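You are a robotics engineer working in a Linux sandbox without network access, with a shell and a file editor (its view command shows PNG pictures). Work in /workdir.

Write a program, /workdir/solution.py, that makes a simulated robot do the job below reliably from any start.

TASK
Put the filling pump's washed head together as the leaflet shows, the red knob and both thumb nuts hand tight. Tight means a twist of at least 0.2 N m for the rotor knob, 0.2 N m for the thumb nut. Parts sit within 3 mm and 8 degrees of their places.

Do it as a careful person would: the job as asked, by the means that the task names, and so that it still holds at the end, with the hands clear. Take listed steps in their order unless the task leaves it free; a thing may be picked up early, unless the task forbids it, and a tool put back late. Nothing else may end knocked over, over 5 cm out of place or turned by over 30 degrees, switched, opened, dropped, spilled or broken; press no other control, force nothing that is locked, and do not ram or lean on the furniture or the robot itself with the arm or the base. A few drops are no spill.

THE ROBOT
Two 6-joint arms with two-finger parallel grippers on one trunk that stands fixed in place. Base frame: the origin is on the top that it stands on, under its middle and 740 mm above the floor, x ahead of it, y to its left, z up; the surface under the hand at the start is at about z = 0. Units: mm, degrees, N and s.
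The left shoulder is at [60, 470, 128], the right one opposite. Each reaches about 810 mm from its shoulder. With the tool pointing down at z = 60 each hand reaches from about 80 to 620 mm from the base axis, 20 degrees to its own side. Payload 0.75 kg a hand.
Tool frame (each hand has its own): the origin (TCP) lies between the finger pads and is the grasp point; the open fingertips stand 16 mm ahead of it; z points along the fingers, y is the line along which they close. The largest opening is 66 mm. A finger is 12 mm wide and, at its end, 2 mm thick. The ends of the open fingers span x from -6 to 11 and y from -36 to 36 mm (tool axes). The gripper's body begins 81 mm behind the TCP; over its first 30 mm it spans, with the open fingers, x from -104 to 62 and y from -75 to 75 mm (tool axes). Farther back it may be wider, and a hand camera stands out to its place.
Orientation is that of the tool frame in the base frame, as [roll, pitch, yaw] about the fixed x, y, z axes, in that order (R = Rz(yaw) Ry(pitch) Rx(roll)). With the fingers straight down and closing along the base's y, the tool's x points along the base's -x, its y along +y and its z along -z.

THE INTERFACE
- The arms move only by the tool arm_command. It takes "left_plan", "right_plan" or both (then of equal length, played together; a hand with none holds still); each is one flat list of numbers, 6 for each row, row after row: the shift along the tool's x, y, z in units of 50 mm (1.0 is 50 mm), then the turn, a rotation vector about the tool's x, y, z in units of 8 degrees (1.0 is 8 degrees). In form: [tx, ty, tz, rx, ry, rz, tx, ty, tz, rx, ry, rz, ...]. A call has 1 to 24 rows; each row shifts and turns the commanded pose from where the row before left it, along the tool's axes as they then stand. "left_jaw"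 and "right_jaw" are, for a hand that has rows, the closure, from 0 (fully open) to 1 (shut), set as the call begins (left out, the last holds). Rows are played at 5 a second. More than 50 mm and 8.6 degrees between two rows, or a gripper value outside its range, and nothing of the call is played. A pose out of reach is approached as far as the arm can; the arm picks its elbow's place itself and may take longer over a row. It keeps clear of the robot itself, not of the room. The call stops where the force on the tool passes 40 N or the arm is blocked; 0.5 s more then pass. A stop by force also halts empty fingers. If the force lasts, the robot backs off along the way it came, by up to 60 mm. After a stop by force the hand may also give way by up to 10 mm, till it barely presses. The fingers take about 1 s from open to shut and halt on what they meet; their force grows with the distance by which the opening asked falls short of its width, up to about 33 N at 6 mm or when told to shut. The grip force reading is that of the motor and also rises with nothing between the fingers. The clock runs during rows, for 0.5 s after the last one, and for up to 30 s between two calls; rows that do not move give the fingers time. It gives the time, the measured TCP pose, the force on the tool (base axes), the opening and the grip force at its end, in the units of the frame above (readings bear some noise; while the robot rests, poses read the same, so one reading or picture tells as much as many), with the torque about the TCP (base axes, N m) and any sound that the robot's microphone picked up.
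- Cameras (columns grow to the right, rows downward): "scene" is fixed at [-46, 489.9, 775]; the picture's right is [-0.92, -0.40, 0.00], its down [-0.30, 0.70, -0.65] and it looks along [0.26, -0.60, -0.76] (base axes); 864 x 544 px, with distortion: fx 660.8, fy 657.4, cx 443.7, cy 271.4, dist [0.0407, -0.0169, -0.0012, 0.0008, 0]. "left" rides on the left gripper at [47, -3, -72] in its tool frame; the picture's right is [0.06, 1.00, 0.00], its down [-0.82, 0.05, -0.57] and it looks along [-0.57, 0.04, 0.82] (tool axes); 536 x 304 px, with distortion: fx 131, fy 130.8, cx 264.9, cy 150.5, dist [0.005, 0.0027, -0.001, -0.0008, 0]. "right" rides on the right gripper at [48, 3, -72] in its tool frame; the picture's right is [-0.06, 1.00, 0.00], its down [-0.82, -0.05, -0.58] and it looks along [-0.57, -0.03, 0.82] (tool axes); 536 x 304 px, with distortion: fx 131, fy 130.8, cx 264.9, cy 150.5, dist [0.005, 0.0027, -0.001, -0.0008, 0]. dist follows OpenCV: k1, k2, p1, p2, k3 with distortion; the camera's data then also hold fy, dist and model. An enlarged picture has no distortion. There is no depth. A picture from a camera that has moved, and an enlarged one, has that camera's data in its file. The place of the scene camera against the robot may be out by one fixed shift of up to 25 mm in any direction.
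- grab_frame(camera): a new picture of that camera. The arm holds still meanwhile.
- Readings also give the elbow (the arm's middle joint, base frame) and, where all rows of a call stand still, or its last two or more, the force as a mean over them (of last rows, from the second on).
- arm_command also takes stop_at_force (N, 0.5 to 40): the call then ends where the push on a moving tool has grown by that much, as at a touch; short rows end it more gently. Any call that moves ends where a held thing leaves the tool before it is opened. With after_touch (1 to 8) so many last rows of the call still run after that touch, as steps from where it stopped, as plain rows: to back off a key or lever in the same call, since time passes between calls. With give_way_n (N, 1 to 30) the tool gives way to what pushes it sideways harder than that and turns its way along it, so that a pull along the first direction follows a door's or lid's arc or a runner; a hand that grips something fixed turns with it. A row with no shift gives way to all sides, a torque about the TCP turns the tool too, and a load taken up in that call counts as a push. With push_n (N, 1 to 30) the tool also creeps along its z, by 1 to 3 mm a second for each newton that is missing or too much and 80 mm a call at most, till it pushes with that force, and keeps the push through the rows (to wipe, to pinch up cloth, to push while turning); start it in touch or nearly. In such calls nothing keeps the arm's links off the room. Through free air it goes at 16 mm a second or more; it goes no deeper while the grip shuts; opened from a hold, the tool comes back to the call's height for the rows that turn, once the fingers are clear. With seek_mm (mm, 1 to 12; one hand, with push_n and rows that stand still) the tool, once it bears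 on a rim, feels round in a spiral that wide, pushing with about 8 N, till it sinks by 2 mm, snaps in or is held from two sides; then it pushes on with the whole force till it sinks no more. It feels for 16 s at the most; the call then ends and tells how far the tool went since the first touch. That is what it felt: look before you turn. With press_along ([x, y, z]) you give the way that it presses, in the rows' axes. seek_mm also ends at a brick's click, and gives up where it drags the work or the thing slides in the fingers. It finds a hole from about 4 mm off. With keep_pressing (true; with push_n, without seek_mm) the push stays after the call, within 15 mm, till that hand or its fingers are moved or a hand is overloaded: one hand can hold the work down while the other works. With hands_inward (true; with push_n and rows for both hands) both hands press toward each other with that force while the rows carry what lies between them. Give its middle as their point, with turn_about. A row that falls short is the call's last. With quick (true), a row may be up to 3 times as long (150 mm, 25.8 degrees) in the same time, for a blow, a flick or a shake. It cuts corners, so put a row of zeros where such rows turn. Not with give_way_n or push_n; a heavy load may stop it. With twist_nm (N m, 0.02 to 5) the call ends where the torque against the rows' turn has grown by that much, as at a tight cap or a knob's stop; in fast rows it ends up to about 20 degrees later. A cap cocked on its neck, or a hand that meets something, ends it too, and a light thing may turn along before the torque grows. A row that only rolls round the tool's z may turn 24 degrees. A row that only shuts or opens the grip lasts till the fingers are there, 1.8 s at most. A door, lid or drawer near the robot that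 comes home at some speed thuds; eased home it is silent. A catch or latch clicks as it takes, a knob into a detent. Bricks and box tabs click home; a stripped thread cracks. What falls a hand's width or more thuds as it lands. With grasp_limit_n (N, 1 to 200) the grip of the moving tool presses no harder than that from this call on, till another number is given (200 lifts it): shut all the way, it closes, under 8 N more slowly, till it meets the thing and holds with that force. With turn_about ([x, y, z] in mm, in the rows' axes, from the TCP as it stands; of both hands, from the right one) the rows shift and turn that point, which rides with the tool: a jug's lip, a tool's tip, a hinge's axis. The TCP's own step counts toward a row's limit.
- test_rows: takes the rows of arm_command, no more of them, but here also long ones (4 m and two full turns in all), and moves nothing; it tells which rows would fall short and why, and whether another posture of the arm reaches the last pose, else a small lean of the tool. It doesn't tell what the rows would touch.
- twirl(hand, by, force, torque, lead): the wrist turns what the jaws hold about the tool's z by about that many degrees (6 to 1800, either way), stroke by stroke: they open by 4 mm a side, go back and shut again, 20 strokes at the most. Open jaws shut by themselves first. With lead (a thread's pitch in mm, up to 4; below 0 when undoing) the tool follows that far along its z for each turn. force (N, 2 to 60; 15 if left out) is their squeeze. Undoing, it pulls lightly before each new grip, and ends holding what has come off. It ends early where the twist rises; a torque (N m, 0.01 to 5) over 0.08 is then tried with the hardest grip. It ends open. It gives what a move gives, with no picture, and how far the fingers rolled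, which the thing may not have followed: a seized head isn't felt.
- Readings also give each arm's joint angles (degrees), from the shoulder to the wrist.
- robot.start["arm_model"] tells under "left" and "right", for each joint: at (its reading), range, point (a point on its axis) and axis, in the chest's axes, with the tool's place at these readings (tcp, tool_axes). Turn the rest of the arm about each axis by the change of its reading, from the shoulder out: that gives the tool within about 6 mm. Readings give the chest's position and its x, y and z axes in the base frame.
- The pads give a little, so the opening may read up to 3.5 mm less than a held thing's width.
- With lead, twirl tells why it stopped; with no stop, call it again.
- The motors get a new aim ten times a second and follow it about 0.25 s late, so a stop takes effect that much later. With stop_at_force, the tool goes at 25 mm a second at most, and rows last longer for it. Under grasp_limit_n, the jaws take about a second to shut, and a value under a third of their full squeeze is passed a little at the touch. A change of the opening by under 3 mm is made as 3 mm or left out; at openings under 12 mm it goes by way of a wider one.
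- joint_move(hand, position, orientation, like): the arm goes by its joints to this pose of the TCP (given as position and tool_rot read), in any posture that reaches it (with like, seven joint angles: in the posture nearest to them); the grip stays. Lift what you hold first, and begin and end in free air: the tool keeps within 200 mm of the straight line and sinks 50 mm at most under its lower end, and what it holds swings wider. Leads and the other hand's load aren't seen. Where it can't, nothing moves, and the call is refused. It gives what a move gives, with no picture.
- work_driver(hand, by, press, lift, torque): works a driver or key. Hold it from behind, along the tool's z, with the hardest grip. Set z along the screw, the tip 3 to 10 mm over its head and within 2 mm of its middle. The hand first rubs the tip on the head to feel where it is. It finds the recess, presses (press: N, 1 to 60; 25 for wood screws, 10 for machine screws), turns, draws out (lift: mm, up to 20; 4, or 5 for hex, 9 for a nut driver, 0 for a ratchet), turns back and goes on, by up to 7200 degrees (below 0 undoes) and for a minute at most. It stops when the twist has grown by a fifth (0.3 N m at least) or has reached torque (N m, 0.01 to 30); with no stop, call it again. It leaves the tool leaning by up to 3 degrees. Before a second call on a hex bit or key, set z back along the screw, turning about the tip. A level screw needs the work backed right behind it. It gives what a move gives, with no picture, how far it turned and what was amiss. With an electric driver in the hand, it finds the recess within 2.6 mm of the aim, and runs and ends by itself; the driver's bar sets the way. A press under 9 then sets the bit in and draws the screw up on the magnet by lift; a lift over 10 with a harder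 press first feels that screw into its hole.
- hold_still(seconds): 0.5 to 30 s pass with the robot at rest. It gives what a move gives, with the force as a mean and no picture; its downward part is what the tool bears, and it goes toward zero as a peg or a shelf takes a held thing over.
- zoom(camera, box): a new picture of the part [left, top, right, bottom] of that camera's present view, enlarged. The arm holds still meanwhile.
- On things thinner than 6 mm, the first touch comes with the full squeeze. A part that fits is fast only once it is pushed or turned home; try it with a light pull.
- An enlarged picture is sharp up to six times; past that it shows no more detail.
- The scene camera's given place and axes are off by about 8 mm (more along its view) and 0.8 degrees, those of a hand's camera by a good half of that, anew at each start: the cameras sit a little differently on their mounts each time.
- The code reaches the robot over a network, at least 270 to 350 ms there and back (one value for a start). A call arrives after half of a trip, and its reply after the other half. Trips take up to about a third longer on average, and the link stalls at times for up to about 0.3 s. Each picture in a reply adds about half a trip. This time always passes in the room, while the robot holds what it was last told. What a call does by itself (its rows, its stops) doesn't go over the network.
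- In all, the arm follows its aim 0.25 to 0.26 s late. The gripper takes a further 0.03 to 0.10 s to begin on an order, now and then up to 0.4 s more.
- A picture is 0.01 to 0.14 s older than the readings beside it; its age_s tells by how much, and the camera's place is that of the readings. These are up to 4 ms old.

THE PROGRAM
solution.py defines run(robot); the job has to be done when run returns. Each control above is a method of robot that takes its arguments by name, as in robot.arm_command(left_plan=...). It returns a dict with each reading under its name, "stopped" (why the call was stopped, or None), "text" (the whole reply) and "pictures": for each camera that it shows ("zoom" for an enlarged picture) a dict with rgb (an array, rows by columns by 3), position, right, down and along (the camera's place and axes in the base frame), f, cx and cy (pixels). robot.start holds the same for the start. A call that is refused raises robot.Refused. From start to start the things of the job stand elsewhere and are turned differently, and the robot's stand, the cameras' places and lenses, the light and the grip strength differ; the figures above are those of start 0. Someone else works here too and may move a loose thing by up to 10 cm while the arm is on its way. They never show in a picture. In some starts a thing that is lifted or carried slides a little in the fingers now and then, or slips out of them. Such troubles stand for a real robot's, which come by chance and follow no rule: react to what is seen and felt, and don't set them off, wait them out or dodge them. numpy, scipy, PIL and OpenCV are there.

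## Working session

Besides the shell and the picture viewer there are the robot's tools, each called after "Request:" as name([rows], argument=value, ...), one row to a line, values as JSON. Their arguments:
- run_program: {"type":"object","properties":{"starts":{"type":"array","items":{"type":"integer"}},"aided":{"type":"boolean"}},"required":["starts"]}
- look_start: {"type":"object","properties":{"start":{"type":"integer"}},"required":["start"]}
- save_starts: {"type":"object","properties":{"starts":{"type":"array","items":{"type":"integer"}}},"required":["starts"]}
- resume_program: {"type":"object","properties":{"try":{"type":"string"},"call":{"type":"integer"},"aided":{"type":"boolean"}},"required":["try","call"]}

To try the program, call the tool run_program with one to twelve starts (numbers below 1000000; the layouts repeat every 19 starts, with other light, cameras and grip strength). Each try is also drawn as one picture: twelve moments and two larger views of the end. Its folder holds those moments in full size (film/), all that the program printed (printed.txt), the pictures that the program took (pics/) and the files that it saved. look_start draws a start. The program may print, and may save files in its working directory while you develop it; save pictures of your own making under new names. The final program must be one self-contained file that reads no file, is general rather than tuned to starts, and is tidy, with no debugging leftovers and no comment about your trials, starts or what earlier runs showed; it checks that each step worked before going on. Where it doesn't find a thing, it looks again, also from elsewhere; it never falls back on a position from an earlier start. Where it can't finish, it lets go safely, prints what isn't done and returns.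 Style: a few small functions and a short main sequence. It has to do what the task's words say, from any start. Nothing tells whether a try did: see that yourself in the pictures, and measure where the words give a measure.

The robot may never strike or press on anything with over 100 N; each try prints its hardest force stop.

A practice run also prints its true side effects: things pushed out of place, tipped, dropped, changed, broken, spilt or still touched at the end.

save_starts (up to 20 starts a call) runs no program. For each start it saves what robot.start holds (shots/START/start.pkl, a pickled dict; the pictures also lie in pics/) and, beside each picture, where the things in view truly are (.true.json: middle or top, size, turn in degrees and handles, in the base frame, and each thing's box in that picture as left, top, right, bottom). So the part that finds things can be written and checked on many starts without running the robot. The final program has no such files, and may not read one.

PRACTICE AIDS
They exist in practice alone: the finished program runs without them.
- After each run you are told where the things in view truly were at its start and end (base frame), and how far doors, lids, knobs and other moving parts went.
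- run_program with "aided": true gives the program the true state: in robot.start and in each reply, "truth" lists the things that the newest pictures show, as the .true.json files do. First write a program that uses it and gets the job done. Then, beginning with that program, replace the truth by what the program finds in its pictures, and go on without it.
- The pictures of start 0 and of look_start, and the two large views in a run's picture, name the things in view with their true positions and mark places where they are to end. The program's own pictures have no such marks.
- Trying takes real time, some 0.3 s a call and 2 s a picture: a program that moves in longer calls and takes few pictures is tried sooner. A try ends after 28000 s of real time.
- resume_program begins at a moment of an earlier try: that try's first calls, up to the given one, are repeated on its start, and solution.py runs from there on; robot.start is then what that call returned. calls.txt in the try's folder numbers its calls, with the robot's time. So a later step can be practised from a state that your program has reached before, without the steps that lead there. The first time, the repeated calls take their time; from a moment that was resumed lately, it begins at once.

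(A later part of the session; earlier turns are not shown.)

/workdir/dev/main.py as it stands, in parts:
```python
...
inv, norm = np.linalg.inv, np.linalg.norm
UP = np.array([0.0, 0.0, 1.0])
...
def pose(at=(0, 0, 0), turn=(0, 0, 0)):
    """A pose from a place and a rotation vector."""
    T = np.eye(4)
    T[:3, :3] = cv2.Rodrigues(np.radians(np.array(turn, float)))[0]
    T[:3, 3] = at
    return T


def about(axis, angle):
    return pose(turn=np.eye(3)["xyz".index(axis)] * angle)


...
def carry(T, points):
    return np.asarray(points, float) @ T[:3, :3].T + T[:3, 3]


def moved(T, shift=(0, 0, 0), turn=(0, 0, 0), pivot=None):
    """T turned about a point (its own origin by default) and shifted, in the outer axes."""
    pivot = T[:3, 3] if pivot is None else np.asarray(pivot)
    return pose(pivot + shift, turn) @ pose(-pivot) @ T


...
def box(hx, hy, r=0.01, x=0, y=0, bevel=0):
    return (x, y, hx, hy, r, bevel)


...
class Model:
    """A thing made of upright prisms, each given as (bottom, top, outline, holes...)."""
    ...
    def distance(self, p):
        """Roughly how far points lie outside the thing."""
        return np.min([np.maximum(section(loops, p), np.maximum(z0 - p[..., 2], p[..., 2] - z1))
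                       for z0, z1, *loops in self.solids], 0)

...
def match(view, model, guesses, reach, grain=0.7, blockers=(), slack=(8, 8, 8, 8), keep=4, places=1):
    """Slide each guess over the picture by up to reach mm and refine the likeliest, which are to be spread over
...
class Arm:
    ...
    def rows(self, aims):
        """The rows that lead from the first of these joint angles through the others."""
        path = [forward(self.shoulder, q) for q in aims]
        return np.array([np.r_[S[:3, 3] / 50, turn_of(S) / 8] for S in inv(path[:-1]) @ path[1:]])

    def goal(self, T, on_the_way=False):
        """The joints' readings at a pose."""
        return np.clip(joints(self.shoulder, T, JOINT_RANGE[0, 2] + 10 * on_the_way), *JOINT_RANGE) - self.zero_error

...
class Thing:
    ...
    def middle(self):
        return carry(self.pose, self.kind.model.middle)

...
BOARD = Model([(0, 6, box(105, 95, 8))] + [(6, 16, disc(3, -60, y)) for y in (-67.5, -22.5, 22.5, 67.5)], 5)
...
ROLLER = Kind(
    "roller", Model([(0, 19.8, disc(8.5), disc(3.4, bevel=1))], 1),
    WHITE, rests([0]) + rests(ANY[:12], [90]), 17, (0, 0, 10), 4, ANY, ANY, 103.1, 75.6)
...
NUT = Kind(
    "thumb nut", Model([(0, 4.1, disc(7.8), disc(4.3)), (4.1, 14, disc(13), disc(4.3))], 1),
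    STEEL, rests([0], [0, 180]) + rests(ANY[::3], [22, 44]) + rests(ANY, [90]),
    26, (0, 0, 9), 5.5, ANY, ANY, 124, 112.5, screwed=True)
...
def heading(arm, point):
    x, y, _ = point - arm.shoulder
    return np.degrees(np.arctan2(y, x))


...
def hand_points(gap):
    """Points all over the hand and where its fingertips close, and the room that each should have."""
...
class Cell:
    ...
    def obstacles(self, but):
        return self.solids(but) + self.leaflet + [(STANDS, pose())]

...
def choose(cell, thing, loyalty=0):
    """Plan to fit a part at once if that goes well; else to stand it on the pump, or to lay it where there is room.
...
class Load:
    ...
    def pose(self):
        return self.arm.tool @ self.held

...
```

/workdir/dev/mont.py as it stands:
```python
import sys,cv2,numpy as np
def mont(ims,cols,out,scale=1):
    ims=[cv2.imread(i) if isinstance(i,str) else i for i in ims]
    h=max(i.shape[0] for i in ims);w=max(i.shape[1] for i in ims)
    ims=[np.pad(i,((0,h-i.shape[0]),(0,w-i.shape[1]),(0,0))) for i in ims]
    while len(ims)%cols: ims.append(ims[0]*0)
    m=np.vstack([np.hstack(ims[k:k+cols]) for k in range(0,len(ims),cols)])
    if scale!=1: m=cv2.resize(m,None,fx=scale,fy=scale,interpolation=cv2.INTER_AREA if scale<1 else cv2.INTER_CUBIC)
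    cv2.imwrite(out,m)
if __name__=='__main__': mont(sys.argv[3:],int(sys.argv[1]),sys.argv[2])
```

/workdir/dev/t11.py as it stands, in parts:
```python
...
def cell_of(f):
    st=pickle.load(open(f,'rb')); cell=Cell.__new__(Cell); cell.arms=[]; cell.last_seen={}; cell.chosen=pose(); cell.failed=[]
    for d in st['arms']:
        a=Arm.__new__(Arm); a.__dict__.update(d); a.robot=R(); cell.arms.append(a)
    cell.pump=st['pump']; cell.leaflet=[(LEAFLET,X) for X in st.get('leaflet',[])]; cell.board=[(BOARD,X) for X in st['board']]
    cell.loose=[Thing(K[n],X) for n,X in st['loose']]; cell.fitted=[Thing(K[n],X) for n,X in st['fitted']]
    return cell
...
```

View /tmp/a.png

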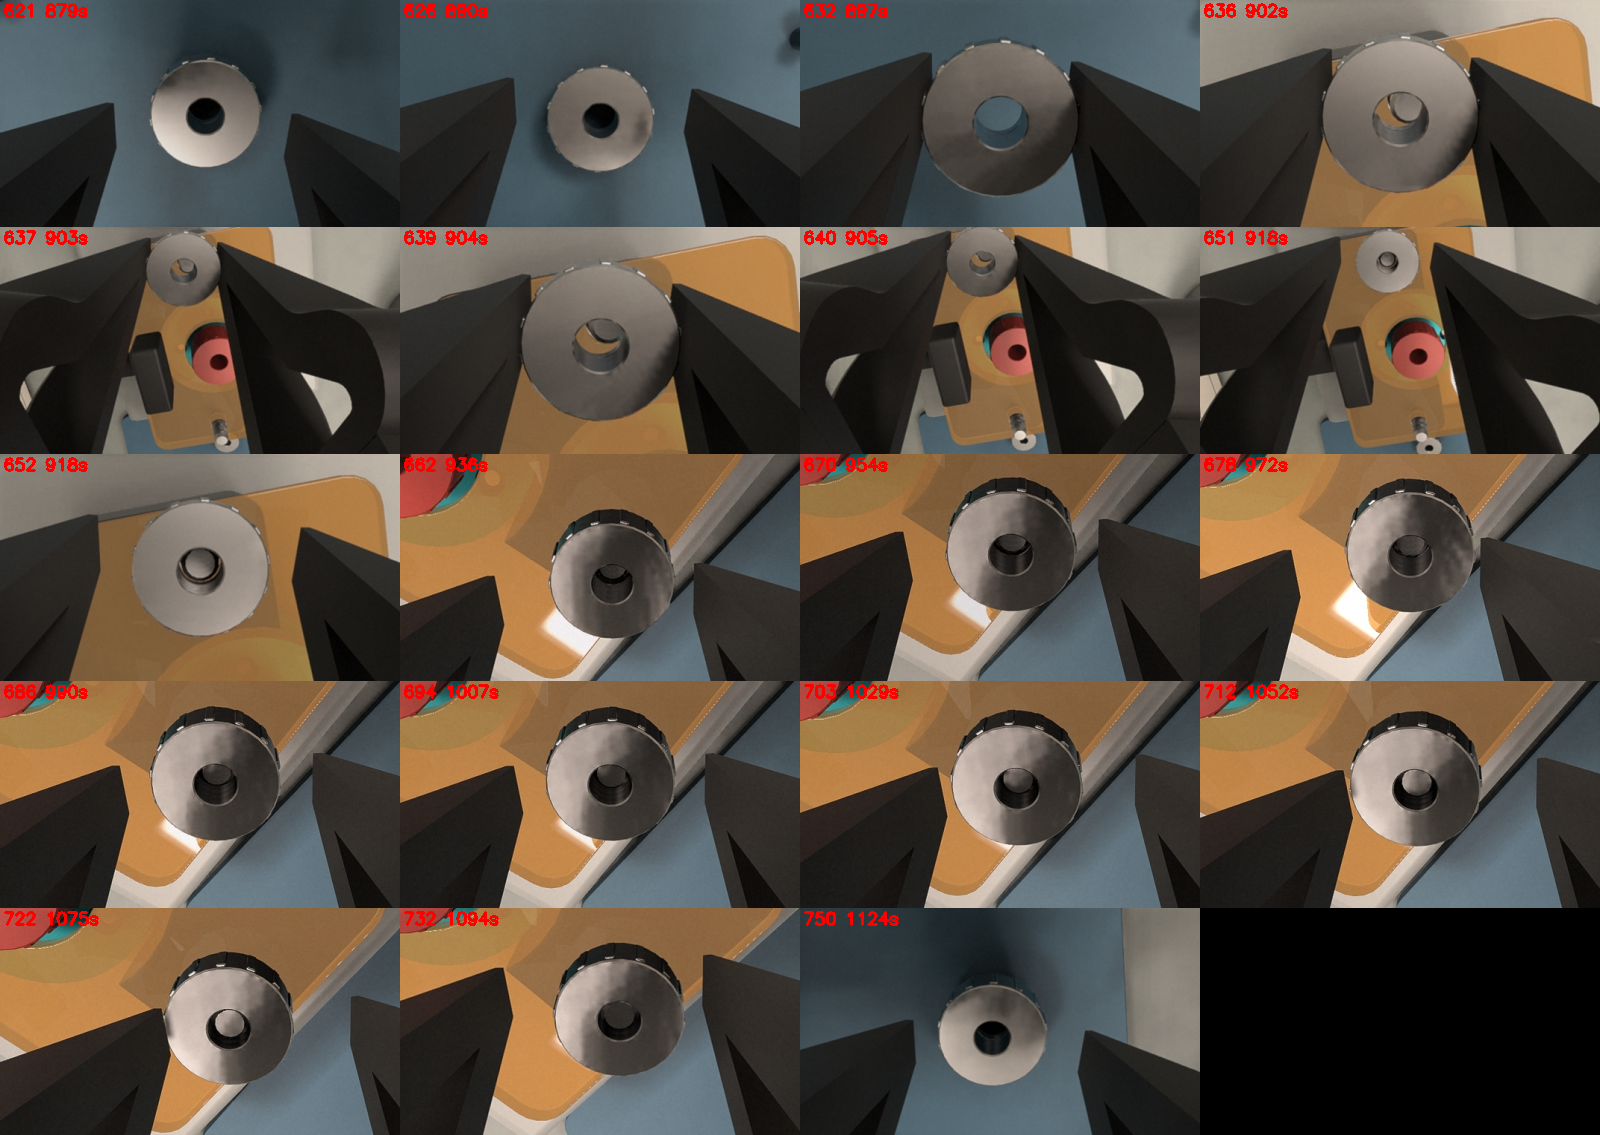

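View /tmp/b.png

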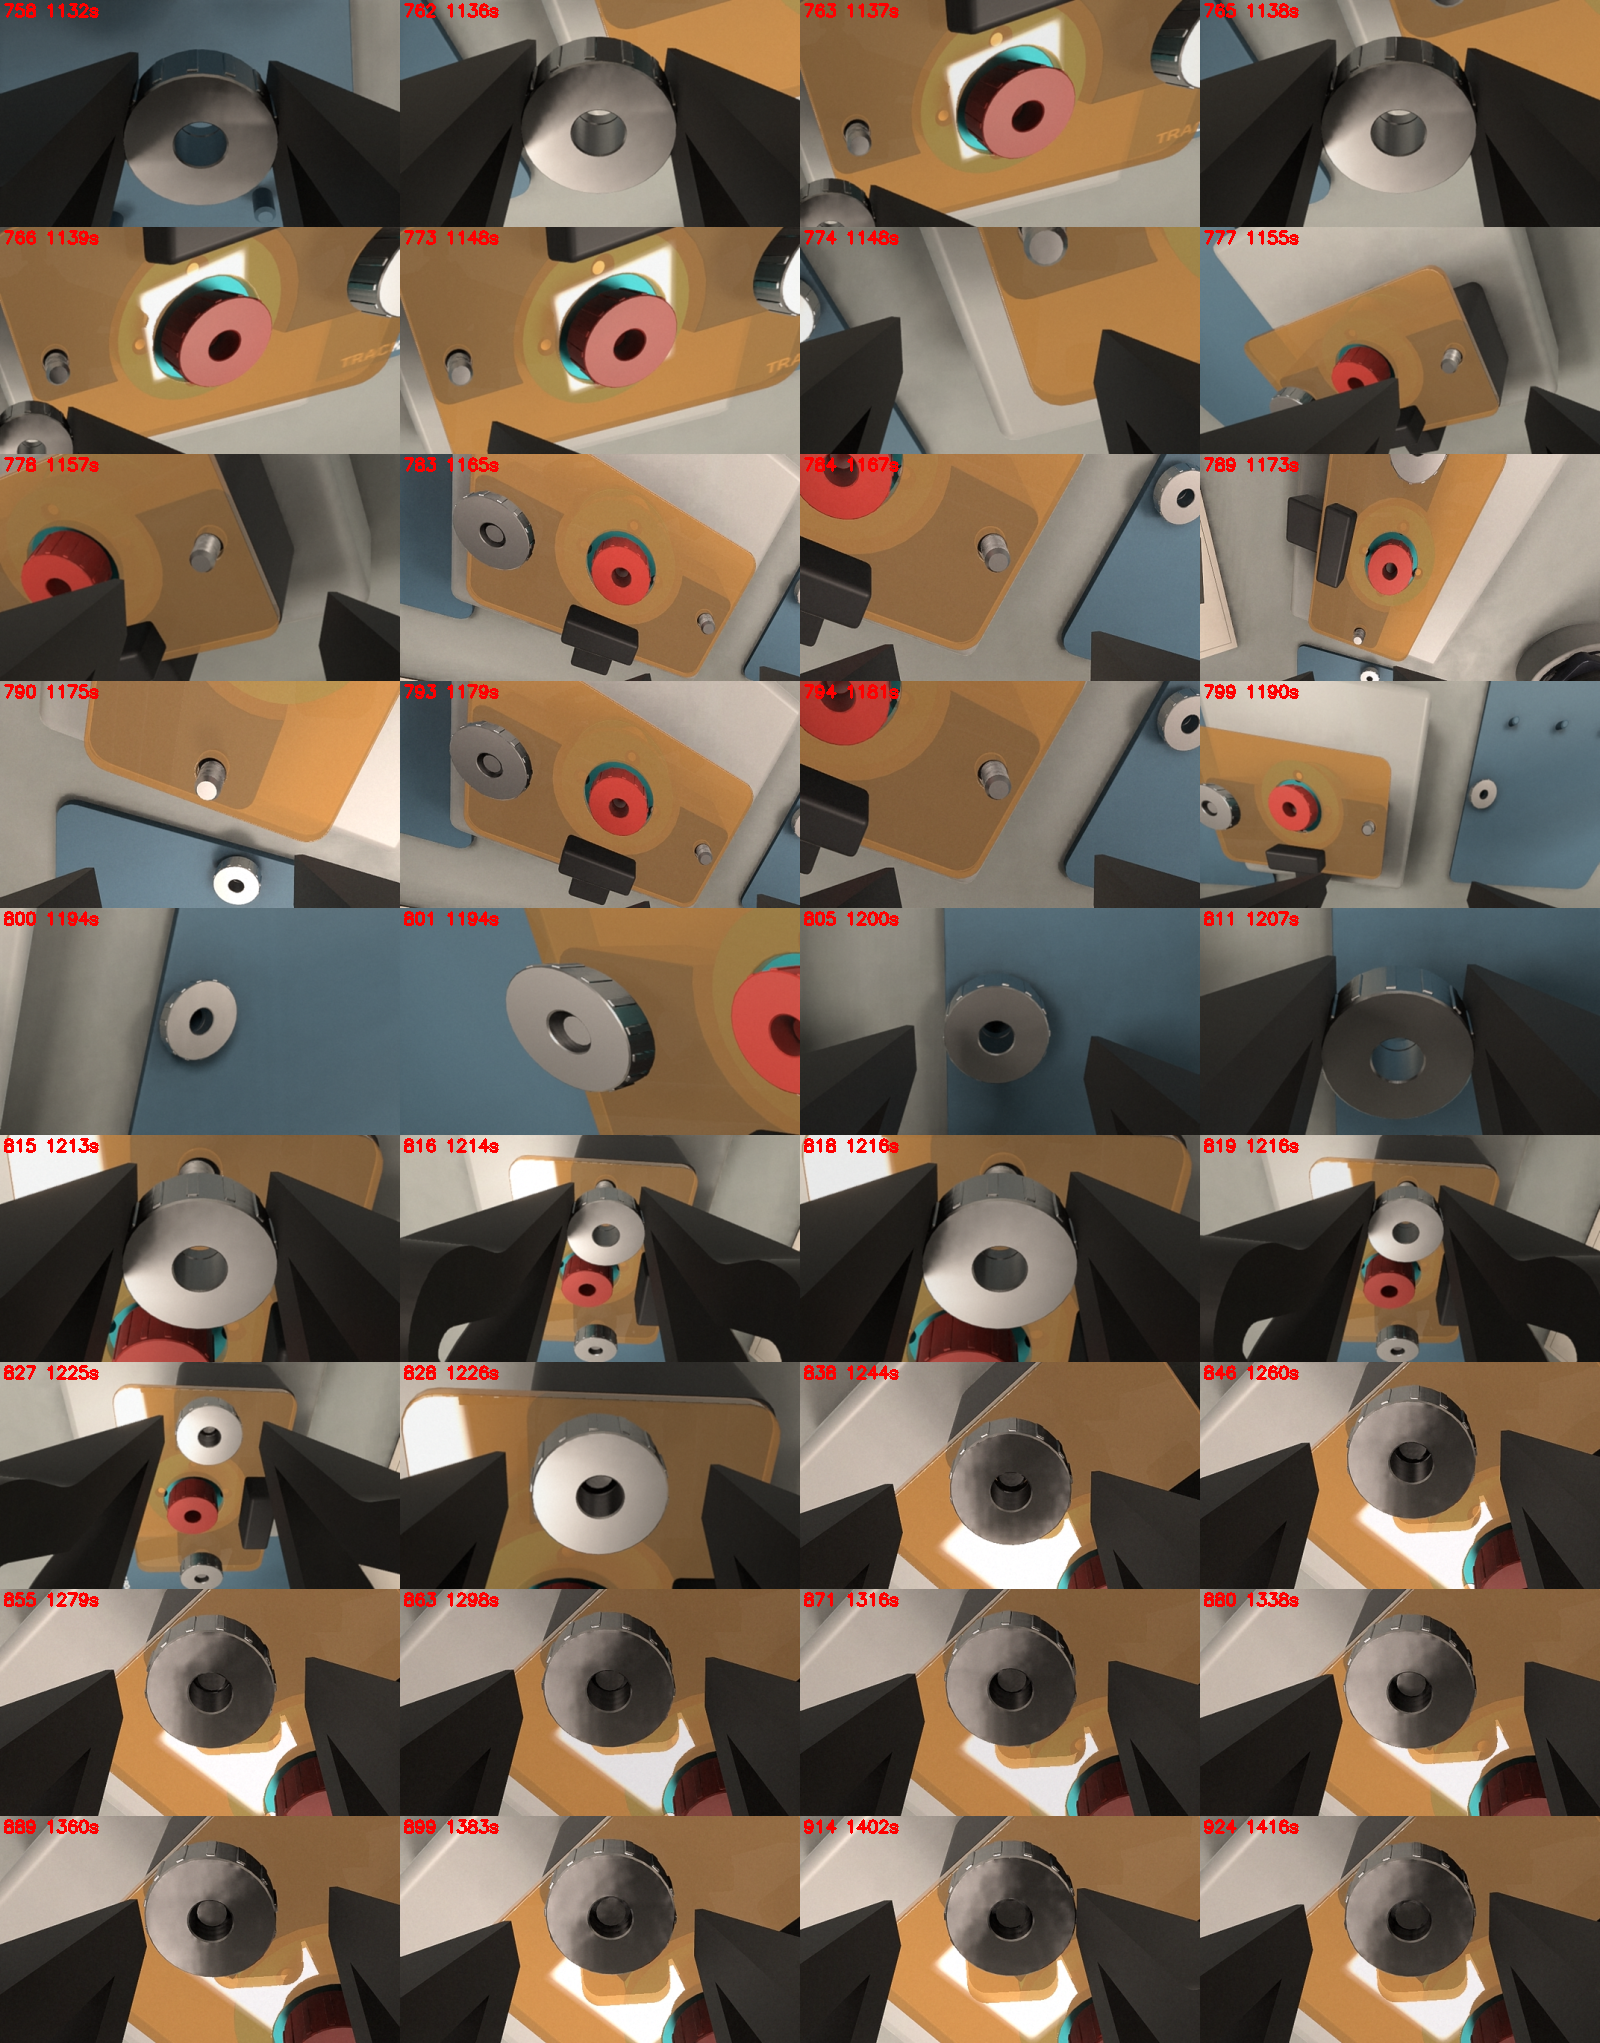

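```bash
cd /workdir; cat > /tmp/st.py <<'E'
import re,glob,numpy as np,collections
sc=collections.defaultdict(list); rows=[]
for d in sorted(glob.glob('runs/02[678]_start*')+glob.glob('runs/037_start*')):
    kind=None; last=None; phase=None; sought=False
    for l in open(d+'/log.txt'):
        m=re.match(r'===== (.*?) \d',l)
        if m: kind=m[1]; phase='pre'
        if l.startswith('  pick'): phase='held'; sought=False
        m=re.match(r'\s+v\d+ Group (\S+) n(\d+)',l)
        if m and phase=='held': sc[kind].append((float(m[1]),int(m[2])))
        if 'SOUGHT' in l: sought=True
        m=re.match(r'\s+lowered (\w+) \[(.*?)\] turn \[(.*?)\]',l)
        if m:
            last=(m[1],m[2],m[3])
            if m[1]=='True': phase='done'
            elif kind in('knob','thumb nut'): rows.append((d[5:],kind,'fail',last))
        if l.startswith('  CHECK ') and last and kind in('knob','thumb nut'):
            rows.append((d[5:],kind,'S'*sought,last[1],l.strip()[6+len(kind):].replace('array','').replace('np.float64','').replace('np.float32',''))); last=None
for k,v in sc.items():
    v=np.array(v); print(k,len(v),'score pct',np.percentile(v[:,0],[0,1,5,50]).round(2),'n',np.percentile(v[:,1],[0,1,5,50]))
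for r in rows:
    if r[1]=='thumb nut': print(*r[::1][0:1],*r[2:])
E
python3 /tmp/st.py | cut -c1-130
```

```text
rotor 98 score pct [0.44 0.46 0.51 0.66] n [ 75.    77.91  87.4  143.5 ]
roller 370 score pct [0.42 0.43 0.46 0.59] n [257.   293.07 322.   568.  ]
disc 100 score pct [0.47 0.48 0.5  0.58] n [172.   180.91 210.85 285.5 ]
knob 100 score pct [0.41 0.44 0.47 0.56] n [219.   243.75 256.75 408.  ]
track 104 score pct [0.   0.   0.36 0.5 ] n [  0.    11.03  19.45 336.5 ]
cover 138 score pct [0.2  0.4  0.44 0.56] n [102.   104.96 140.4  277.5 ]
thumb nut 189 score pct [0.38 0.4  0.42 0.55] n [127. 132. 146. 368.]
026_start38  -1.8 -0.8  9.3  None
026_start38  -0.1  0.1  7.   (([-0.3,  0.1,  7. ]), (0.63), (1.0))
026_start40   0.6 -0.   8.7  (([-0.6, -0.3,  6. ]), (0.66), (1.4))
026_start40   0.2 -0.5  8.7  (([-0. , -1. ,  8.3]), (0.65), (3.1))
026_start41  0.3 0.1 8.3  (([ 0.3, -0. ,  7.3]), (0.58), (2.2))
026_start41 fail ('False', ' 0.5  0.4 11. ', ' 0.3 -0.4 -0.2')
026_start41 S 0.  0.1 8.7  (([ 0.3, -0.1,  8.3]), (0.59), (0.9))
026_start42  -0.   0.1  8.   (([0.1, 0. , 6.7]), (0.65), (0.6))
026_start42  -0.7  0.8  9.   (([ 0.4, -0.4,  8.5]), (0.71), (0.6))
026_start43  -0.1  1.   6.5  (([-0.1,  0.1,  6.4]), (0.62), (1.1))
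026_start43  -0.4 -0.9  8.1  (([ 0.5, -0.3,  7.8]), (0.58), (0.8))
026_start44  0.5 0.1 8.5  (([0.5, 0.6, 8.8]), (0.65), (0.9))
026_start44   0.4 -0.6  8.5  (([-0. , -0.3,  8.6]), (0.7), (1.1))
026_start45  0.  1.4 7.1  (([-0.3, -1. ,  6.6]), (0.69), (0.9))
026_start45  -0.2 -0.8  8.3  (([0.2, 0.2, 8.3]), (0.61), (1.0))
026_start46   1.  -0.1  7.7  (([-1.6, -0.4,  4.5]), (0.63), (2.2))
026_start46   0.5 -1.3  8.3  (([ 0.2, -0.9,  7.9]), (0.52), (1.3))
026_start47  -0.5  0.3  8.5  (([ 0.7, -0.2,  7.9]), (0.59), (3.5))
026_start47   0.1 -0.1  9.4  (([-0.2, -0.2,  8.7]), (0.65), (0.5))
026_start48  0.3 0.3 7.6  (([-0.6, -0.1,  6.3]), (0.69), (1.8))
026_start48  -0.3  0.3  8.9  (([-0.7, -0.3,  9. ]), (0.65), (1.2))
026_start49  -0.3 -0.5  9.3  (([ 0.1, -0.7,  6.5]), (0.64), (0.5))
026_start49  -0.   0.   9.3  (([ 0. , -0.5,  7.9]), (0.63), (3.1))
027_start39  -0.2  0.5  8.9  (([0.1, 0. , 7.9]), (0.66), (2.9))
027_start39  -0.1  0.9  8.6  (([0. , 0.8, 8.5]), (0.63), (1.2))
027_start51  -0.1  1.   8.6  (([0. , 1. , 8.4]), (0.67), (1.1))
027_start51  -0.2  0.1  8.9  (([0.6, 0.2, 9. ]), (0.75), (0.6))
027_start52  -0.5  0.1  9.2  (([0.2, 0.1, 8.6]), (0.73), (1.2))
027_start52  0.4 0.2 8.4  (([0.1, 0.3, 8.2]), (0.68), (1.0))
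027_start53  -0.   0.3  8.1  (([0. , 0.3, 7.1]), (0.56), (1.7))
027_start53   0.2 -0.7  6.3  (([ 0.1, -0. ,  6.5]), (0.65), (0.4))
027_start54  0.7 0.5 7.7  (([-0.1, -0.8,  7.3]), (0.65), (0.4))
027_start54  1.  0.4 9.   (([-0.1, -1. ,  8.4]), (0.64), (0.4))
027_start55   0.6 -0.4  9.2  (([0.9, 0.2, 8.6]), (0.68), (0.7))
027_start55  -0.2  0.6  9.   (([0.1, 0.5, 8.5]), (0.69), (1.1))
027_start58  0.  0.9 8.4  (([0.2, 1.1, 8.2]), (0.65), (1.2))
027_start58  -0.3 -0.4  8.4  (([-0.3, -0.5,  8. ]), (0.7), (1.2))
027_start59 fail ('False', ' 0.3  0.5 11.1', ' 0.3 -0.1 -0. ')
027_start59 S 0.3 0.1 8.1  (([0.8, 0.2, 8.7]), (0.67), (1.2))
027_start59  -0.5 -0.1  8.6  (([-0.2, -0.3,  8.1]), (0.61), (3.6))
027_start65 fail ('False', '-1.5  0.9  9.7', '-0.   0.7 -0.3')
027_start65 S -1.3  0.7  6.9  (([0.1, 1.1, 7.8]), (0.75), (0.9))
027_start65  0.  0.1 8.4  (([0.4, 0.2, 8.3]), (0.63), (1.4))
028_start56  0.4 0.6 7.4  (([-0.9, -0.3,  7.1]), (0.68), (0.3))
028_start56  -0.4 -0.5  8.1  (([-0.7, -0.9,  7.7]), (0.61), (2.0))
028_start57  -0.3  0.2  8.7  (([-0.5, -0.9,  5.8]), (0.62), (1.1))
028_start57  0.8 0.2 7.8  (([0.6, 0.1, 7.4]), (0.64), (2.1))
028_start60 fail ('False', ' 1.2 -1.6 13.7', '-0.2 -0.2  0.2')
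028_start60 fail ('False', '-0.4 -0.8 11.4', '-0.6 -0.5 -0.2')
028_start60 S -0.3 -0.4  8.5  (([0.2, 0.1, 7.9]), (0.64), (0.4))
028_start60  -0.2  0.1  8.6  (([-0.3, -0.6,  7.6]), (0.66), (0.8))
028_start61  -0.9  0.4  7.8  (([-0.1, -0.1,  6.2]), (0.67), (0.5))
028_start61  -0.1 -0.5  7.7  (([-0.3, -0.1,  7.5]), (0.66), (1.0))
028_start62   0.8 -0.3  7.5  (([-0.1, -0.6,  5.7]), (0.69), (1.7))
028_start62   0.  -0.9  7.8  (([-0.2, -0.8,  7. ]), (0.64), (1.6))
028_start63  -0.4  0.7  8.3  (([ 0.2, -0.4,  7.7]), (0.62), (1.9))
028_start63   0.4 -0.3  8.1  (([-0.2, -0.3,  7.5]), (0.62), (2.5))
028_start64  0.4 0.3 8.7  (([-1.1, -0.7,  6.8]), (0.73), (1.3))
028_start64   0.2 -0.4  7.8  (([-0.1,  0.2,  6.8]), (0.69), (1.7))
028_start66  -1.8 -0.4  8.2  (([0.3, 0.6, 8.2]), (0.69), (2.0))
028_start66  -1.   0.2  8.1  (([-0.5, -1.2,  6.5]), (0.64), (1.0))
028_start67  -0.5  0.7  7.9  (([-0.1, -0.5,  6.4]), (0.74), (1.7))
028_start67   0.  -1.2  7.9  (([ 0.8, -0.3,  7.1]), (0.68), (1.1))
028_start68  0.  0.2 8.8  (([-0.5, -0.3,  5.8]), (0.65), (0.1))
028_start68   0.4 -0.5  8.   (([ 0.1, -0.5,  7.5]), (0.6), (2.3))
028_start69  0.1 0.1 7.6  (([0.2, 0.4, 7. ]), (0.6), (0.6))
028_start69  -0.4 -0.1  8.3  (([-0.3, -0.3,  7.9]), (0.62), (1.9))
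028_start70  -0.3  0.1  7.6  (([-0.3,  0. ,  7.4]), (0.6), (0.4))
028_start70   0.  -0.1  6.9  (([ 1. , -0.6,  6.7]), (0.71), (1.1))
037_start71  -0.3 -0.2  8.1  (([-0.1, -0.1,  7.3]), (0.59), (2.1))
037_start71  0.8 0.2 7.7  (([ 0. , -0.2,  7.7]), (0.7), (2.4))
037_start72  -0.1 -0.1  7.3  (([ 0.6, -0.1,  7. ]), (0.61), (0.9))
037_start72  -0.5  0.9  8.5  None
037_start72   0.7 -0.1  8.1  (([ 0.2, -0.5,  7.9]), (0.59), (1.1))
037_start73   0.9 -0.6  8.2  (([-0.1, -0.4,  7. ]), (0.63), (2.2))
037_start73  -0.1  0.5  7.5  (([-0.7, -0.6,  7.6]), (0.62), (0.9))
037_start74   0.1 -0.1  8.   (([0.3, 0.1, 7.7]), (0.67), (2.2))
037_start74  -0.3  1.1  8.5  (([-0.4, -1. ,  7.2]), (0.72), (1.3))
037_start75   0.1 -0.4  7.2  (([-0.4,  0.3,  7.2]), (0.67), (2.0))
037_start75  0.3 0.3 7.8  (([0.8, 0.1, 7. ]), (0.62), (1.8))
037_start76  -1.  -0.1  1.2  None
037_start76  -0.2  0.3  7.9  (([-0.1, -0.3,  6.9]), (0.63), (1.6))
037_start76   0.5 -0.6  8.3  (([-0.2, -1. ,  7.3]), (0.64), (0.6))
037_start77  -0.2 -0.1  8.   (([ 0.2, -0.3,  7.3]), (0.65), (0.3))
037_start77  -0.8 -0.8  8.   (([-0.4, -0.9,  7.3]), (0.66), (0.6))
037_start78  -1.3  0.2  6.5  (([ 0.5, -0.6,  6.4]), (0.7), (2.8))
037_start78  0.1 0.1 7.7  (([ 0.2, -0.1,  7.3]), (0.66), (2.3))
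037_start79  -0.1 -0.6  8.2  (([-0.3,  0.1,  6.4]), (0.65), (0.8))
037_start79  0.8 0.4 7.4  (([0.7, 0.1, 6.5]), (0.62), (1.7))
037_start80  -1.2  0.2  9.   (([0.1, 0. , 6.4]), (0.69), (1.0))
037_start80  -0.2  0.4  8.3  (([-0.2, -0.5,  7.9]), (0.61), (0.7))
037_start81  0.4 0.3 1.   None
037_start81   0.4 -0.   6.2  (([-0.1, -0.3,  6.1]), (0.61), (1.7))
037_start81  -0.2 -0.2  8.   (([-0.6, -0.6,  7.1]), (0.63), (1.8))
037_start82  -0.3  0.5  7.4  (([-0.2, -0.4,  6.6]), (0.63), (1.7))
037_start82  0.3 0.3 8.1  (([-0.4,  0.9,  7.4]), (0.65), (2.0))
```

```bash
cd /workdir/runs/037_start72; python3 ../../dev/mont.py 3 /tmp/a.png v163.jpg v165.jpg v166.jpg v167.jpg v168.jpg v170.jpg
```

```text
(no output)
```

View /tmp/a.png

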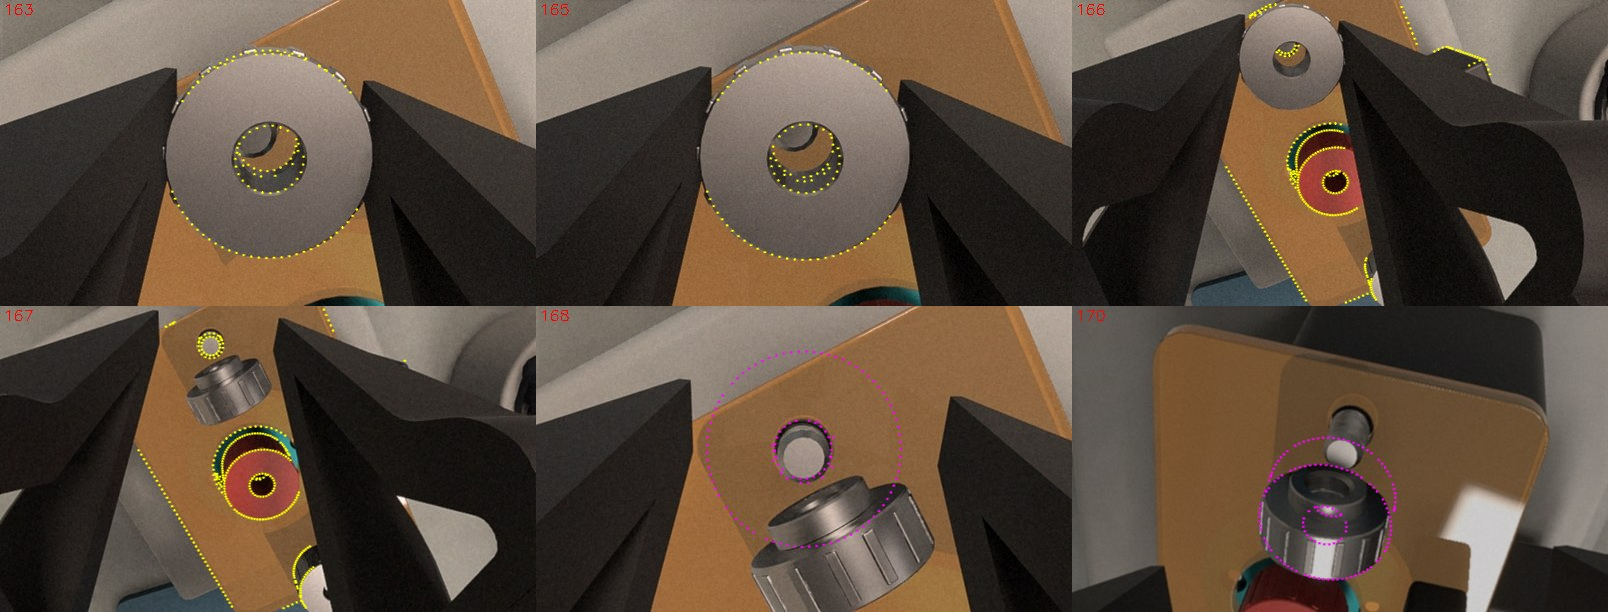

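```bash
cd /workdir/dev; cat > t14.py <<'E'
import sys
from t11 import *
import glob,main,time
from main import *
def old(arm, thing, obstacles):
    spots = np.array([(x, y, 3) for x in range(110, 400, 25) for y in range(-40, 320, 25)])
    room = np.min([model.distance(carry(inv(X), spots)) + 30 * (model is BOARD) for model, X in obstacles], 0)
    lying = pose(UP * thing.kind.width / 2) @ about("y", -90) @ pose(-thing.kind.model.middle)
    return [(20 - room[i] / 10, pose(spots[i] * [1, 1, 0], UP * (heading(arm, spots[i]) + yaw)) @ lying)
            for i in np.argsort(-room)[:4] for yaw in (-30, 0, 30)]
def new(arm, thing, obstacles):
    pump=obstacles[0][1][:3,3]
    spots = np.array([(x, y, 3) for x in range(85, 480, 25) for y in range(-40, 320, 25)])
    room = np.min([model.distance(carry(inv(X), spots)) + 30 * (model is BOARD) for model, X in obstacles], 0)
    costs = 16 + norm(spots - pump, axis=1) / 30 - np.minimum(room, 60) / 6 + 30 * (norm(spots - arm.shoulder, axis=1) < 350)
    lying = pose(UP * thing.kind.width / 2) @ about("y", -90) @ pose(-thing.kind.model.middle)
    return [(costs[i], pose(spots[i] * [1, 1, 0], UP * (heading(arm, spots[i]) + yaw)) @ lying)
            for i in np.argsort(costs)[:6] for yaw in (-30, 0, 30)]
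SH=Model([(0,80,box(100,110,60)),(80,144,box(55,60,50))],20)
def trial(cell,t,rule):
    main.clearings=rule; cell.failed=[]; keep=list(cell.loose); cell.loose=keep+[t]; out=[]; near=999
    shirt=pose(cell.board[0][1][:3,3]+[262,232,0])
    try:
        for k in range(4):
            pl=choose(cell,t); out.append(f'{pl.arm.side[0]}{pl.grasp.lean}:{pl.cost:.0f}'+('F' if pl.final else str(pl.goal[:3,3].round().astype(int))))
            if k==0 and (pl.final or pl.goal[2,3]>40): cell.loose=keep; return None
            for T in ([pl.tool] if k else [])+[pl.goal@pl.grasp.tool]:
                near=min(near,SH.distance(carry(inv(shirt)@T,hand_points(30)[0])).min())
            if pl.final or pl.goal[2,3]>40: break
            t=Thing(t.kind,pl.goal); cell.loose=keep+[t]
    except Trouble as e: out.append('X')
    cell.loose=keep
    return ' '.join(out)+f' near {near:.0f}'
rng=np.random.default_rng(int(sys.argv[1]))
for d in sorted(glob.glob('/workdir/runs/037_start*')+glob.glob('/workdir/runs/028_start*'))[int(sys.argv[1])::2]:
    for ck,kind in ((2,ROLLER),(9,NUT)):
        cell=cell_of(f'{d}/ck_{ck}.pkl'); b=cell.board[0][1][:3,3]
        for k in range(8):
            if kind is NUT: p=b+[rng.uniform(-30,70),rng.uniform(-80,80),6]; X=about('x',180)
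            else: p=b+[rng.choice([-120,120]),rng.uniform(-100,100),0]; X=about('z',rng.uniform(0,180))@about('x',90)
            t=Thing(kind,X); t.pose=moved(X,np.r_[p[:2]-t.middle[:2],p[2]-t.bottom])
            if any(norm(o.middle-t.middle)<45 for o in cell.loose): continue
            a=trial(cell,Thing(kind,t.pose),old)
            if a: print(d[-10:],kind.name[-3:],p[:2].round(),'|',a,'||',trial(cell,Thing(kind,t.pose),new),flush=True); break
E
(timeout 560 python3 t14.py 0 > /tmp/o0 2>&1 &  timeout 560 python3 t14.py 1 > /tmp/o1 2>&1; wait); cat /tmp/o0 /tmp/o1
```

```text
28_start56 nut [251. 237.] | l130:62[392 310  13] l60:12[220  65  62] near -40 || X near 999
28_start60 ler [341.  92.] | l90:12[340 301   9] l50:13[289   0  63] near -4 || l80:13[86 75  9] l70:21[289   0  63] near 181
28_start60 nut [240. 228.] | l140:21[313 304  13] l60:15[174   8  63] near 10 || X near 999
28_start62 nut [202. 176.] | l140:17[389 304  13] l40:15[166   3  63] near -23 || X near 999
28_start64 nut [280. 242.] | l140:17[389 304  13] l40:15[161   6  63] near -25 || X near 999
28_start67 nut [312.  89.] | l130:33[112 278  13] l90:11[114  79  13] l50:12[215   6  63] near 250 || X near 999
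28_start69 nut [227. 147.] | l140:17[389 304  13] l60:22[165  -3  63] near -31 || l140:135[ 89 129  13] l60:22[165  -3  63] near 236
37_start71 nut [290. 107.] | l140:25[392 310  13] l60:22[166  -4  63] near -40 || X near 999
37_start73 ler [344. 118.] | l100:15[394 306   9] l50:11[282  12  63] near -38 || None
37_start73 nut [282. 166.] | l140:17[389 304  13] l40:14[168   7  62] near -22 || X near 999
37_start75 nut [238. 147.] | l130:44[392 310  13] l60:12[221  65  62] near -40 || X near 999
37_start77 nut [281. 261.] | l140:19[392 285  13] l50:12[221 104  62] near 26 || l130:65[311 103  13] l50:12[221 104  62] near 170
37_start79 ler [343. 103.] | l100:14[344 305   9] l70:21[287  -1  63] near -11 || l100:25[90 77  9] l60:12[287  -1  63] near 173
37_start79 nut [242. 242.] | l140:28[242 308  13] l60:17[173   7  63] near 17 || X near 999
37_start81 nut [275. 135.] | l140:17[389 304  13] l40:15[169   2  63] near -22 || l130:121[361 128  13] l60:15[169   2  63] near 47
28_start57 nut [243. 240.] | l140:17[389 304  13] l60:15[171   3  63] near -23 || X near 999
28_start61 nut [275. 168.] | l130:31[392 310  13] l40:15[163   5  63] near -39 || X near 999
28_start63 nut [216. 238.] | l140:19[392 234  13] l60:16[167  54  63] near 33 || X near 999
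28_start66 ler [294. 115.] | l100:10[345 310   9] l50:11[227  19  63] near -39 || l100:21[293  55   9] l100:28[293  55   9] l100:28[293  55   9] l100:28[293  55   9] near 171
28_start66 nut [165. 219.] | l140:21[392 310  13] l90:9[341 306  13] l60:24[113  18  63] near -39 || X near 999
28_start68 ler [343.  89.] | l90:9[391 302   9] l60:13[280   8  63] near -24 || l70:15[106  51   9] l60:12[280   8  63] near 168
28_start68 nut [231. 204.] | l140:17[392 310  13] l40:15[166   7  63] near -40 || X near 999
28_start70 nut [205. 218.] | l140:13[389 304  13] l50:13[257   4  63] near -39 || l130:37[311 153  13] l60:13[257   4  63] near 35
37_start72 ler [105.  77.] | l90:9[395 311   9] l50:11[240   3  62] near -39 || r90:11[335 -50   9] l50:12[240   3  62] near 204
37_start72 nut [216. 103.] | l140:17[389 304  13] l60:12[240   4  63] near -24 || X near 999
37_start74 nut [334. 232.] | l140:15[114 155  13] l50:13[368   1  63] near 147 || l130:33[209  28  13] l60:12[315  14  63] near 159
37_start76 nut [278. 181.] | l140:17[389 304  13] l60:15[169   3  63] near -24 || X near 999
37_start78 nut [204. 241.] | l130:35[164 304  13] l90:11[364 304  13] l60:22[163  -7  63] near -21 || X near 999
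37_start80 nut [236. 238.] | l140:17[392 310  13] l40:15[164   5  63] near -40 || X near 999
37_start82 nut [212. 197.] | l140:19[392 234  13] l60:16[169  53  62] near 33 || X near 999
```

```bash
cd /workdir/dev; python3 - <<'E'
s=open('t14.py').read()
a=s.index('def new('); b=s.index('SH=Model')
s=s[:a]+'''CL = [(x, y, 6) for x in (-20, 25, 70) for y in (-65, -20, 20, 65)] + [(x, 125, 0) for x in (0, 50)] + [(x, y, 0) for x in (-135, 135) for y in (-100, -50, 0)]
def new(arm, thing, obstacles):
    spots = np.vstack([carry(X, CL) for model, X in obstacles if model is BOARD])
    room = np.min([model.distance(carry(inv(X), spots + 3 * UP)) for model, X in obstacles if model is not BOARD], 0)
    costs = 10 + (np.maximum(70 - room, 0) / 13) ** 2 + np.maximum(330 - norm((spots - arm.shoulder)[:, :2], axis=1), 0) / 8
    lying = pose(UP * thing.kind.width / 2) @ about("y", -90) @ pose(-thing.kind.model.middle)
    return [(cost + abs(yaw) / 30, pose(spot, UP * (heading(arm, spot) + yaw)) @ lying)
            for cost, spot, r in zip(costs, spots, room) if r > 22 for yaw in (-60, -30, 0, 30, 60)]
'''+s[b:]
s=s.replace("def trial(cell,t,rule):\n","def trial(cell,t,rule):\n    t0=time.time()\n").replace("f' near {near:.0f}'","f' near {near:.0f} {time.time()-t0:.0f}s'")
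open('t14.py','w').write(s)
E
(timeout 570 python3 t14.py 0 > /tmp/o0 2>&1 &  timeout 570 python3 t14.py 1 > /tmp/o1 2>&1; wait); cat /tmp/o0 /tmp/o1 | sed 's/ *| .*||/ ||/'
```

```text
28_start56 nut [251. 237.] || l130:32[288 187  19] l70:19[220  65  62] near 81 3s
28_start60 ler [341.  92.] || l90:10[298 223  15] l60:12[289   0  63] near 56 2s
28_start60 nut [240. 228.] || l140:17[289 179  19] l60:15[174   8  63] near 50 2s
28_start62 nut [202. 176.] || l140:17[300 144  19] l40:14[166   3  63] near 60 2s
28_start64 nut [280. 242.] || l140:17[295 149  19] l40:13[161   6  63] near 60 2s
28_start67 nut [312.  89.] || l130:32[299 227  19] l70:21[ 216 -104   63] near 106 2s
28_start69 nut [227. 147.] || l140:17[296 173  19] l60:21[165  -3  63] near 9 2s
37_start71 nut [290. 107.] || l140:27[302 230  19] l60:22[166  -4  63] near 33 2s
37_start73 ler [344. 118.] || l100:19[301 223  15] l60:12[286 -98  62] near 56 2s
37_start73 nut [282. 166.] || l140:17[366 167  13] l60:15[168   7  62] near 18 1s
37_start75 nut [238. 147.] || l130:31[290 142  19] l70:19[221  65  62] near 159 2s
37_start77 nut [281. 261.] || l140:17[365 269  13] l50:12[221 104  62] near -0 2s
37_start79 ler [343. 103.] || l100:13[300 222  15] l60:12[287  -1  63] near 56 3s
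37_start79 nut [242. 242.] || l140:17[291 177  19] l60:15[173   7  63] near 50 2s
37_start81 nut [275. 135.] || l140:17[302 144  19] l40:14[169   2  63] near 60 2s
28_start57 nut [243. 240.] || l140:17[367 165  13] l60:15[171   3  63] near 18 2s
28_start61 nut [275. 168.] || l130:31[250 181  19] l70:22[163   5  63] near 86 3s
28_start63 nut [216. 238.] || l140:17[366 217  13] l60:16[167  54  63] near 10 2s
28_start66 ler [294. 115.] || l100:20[203 222  15] l50:11[227  19  63] near 94 2s
28_start66 nut [165. 219.] || l140:28[159 181  19] l60:22[113  18  63] near 147 2s
28_start68 ler [343.  89.] || l90:13[299 227  15] l60:12[280   8  63] near 55 2s
28_start68 nut [231. 204.] || l140:17[254 189  19] l40:14[166   7  63] near 51 2s
28_start70 nut [205. 218.] || l140:17[253  97  19] l50:19[257   4  63] near 122 2s
37_start72 ler [105.  77.] || l90:13[258  91  15] l60:12[240   3  62] near 179 2s
37_start72 nut [216. 103.] || l140:17[302 142  19] l50:12[240   4  63] near 61 2s
37_start74 nut [334. 232.] || l140:17[394 219  19] l40:12[422 -12  63] near 4 1s
37_start76 nut [278. 181.] || l140:17[365 166  13] l60:15[169   3  63] near 18 2s
37_start78 nut [204. 241.] || l140:17[259 103  19] r40:13[ 173 -116   62] near 130 2s
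37_start80 nut [236. 238.] || l140:17[298 146  19] l40:14[164   5  63] near 60 2s
37_start82 nut [212. 197.] || l140:17[368 218  13] l60:16[169  53  62] near 9 2s
```

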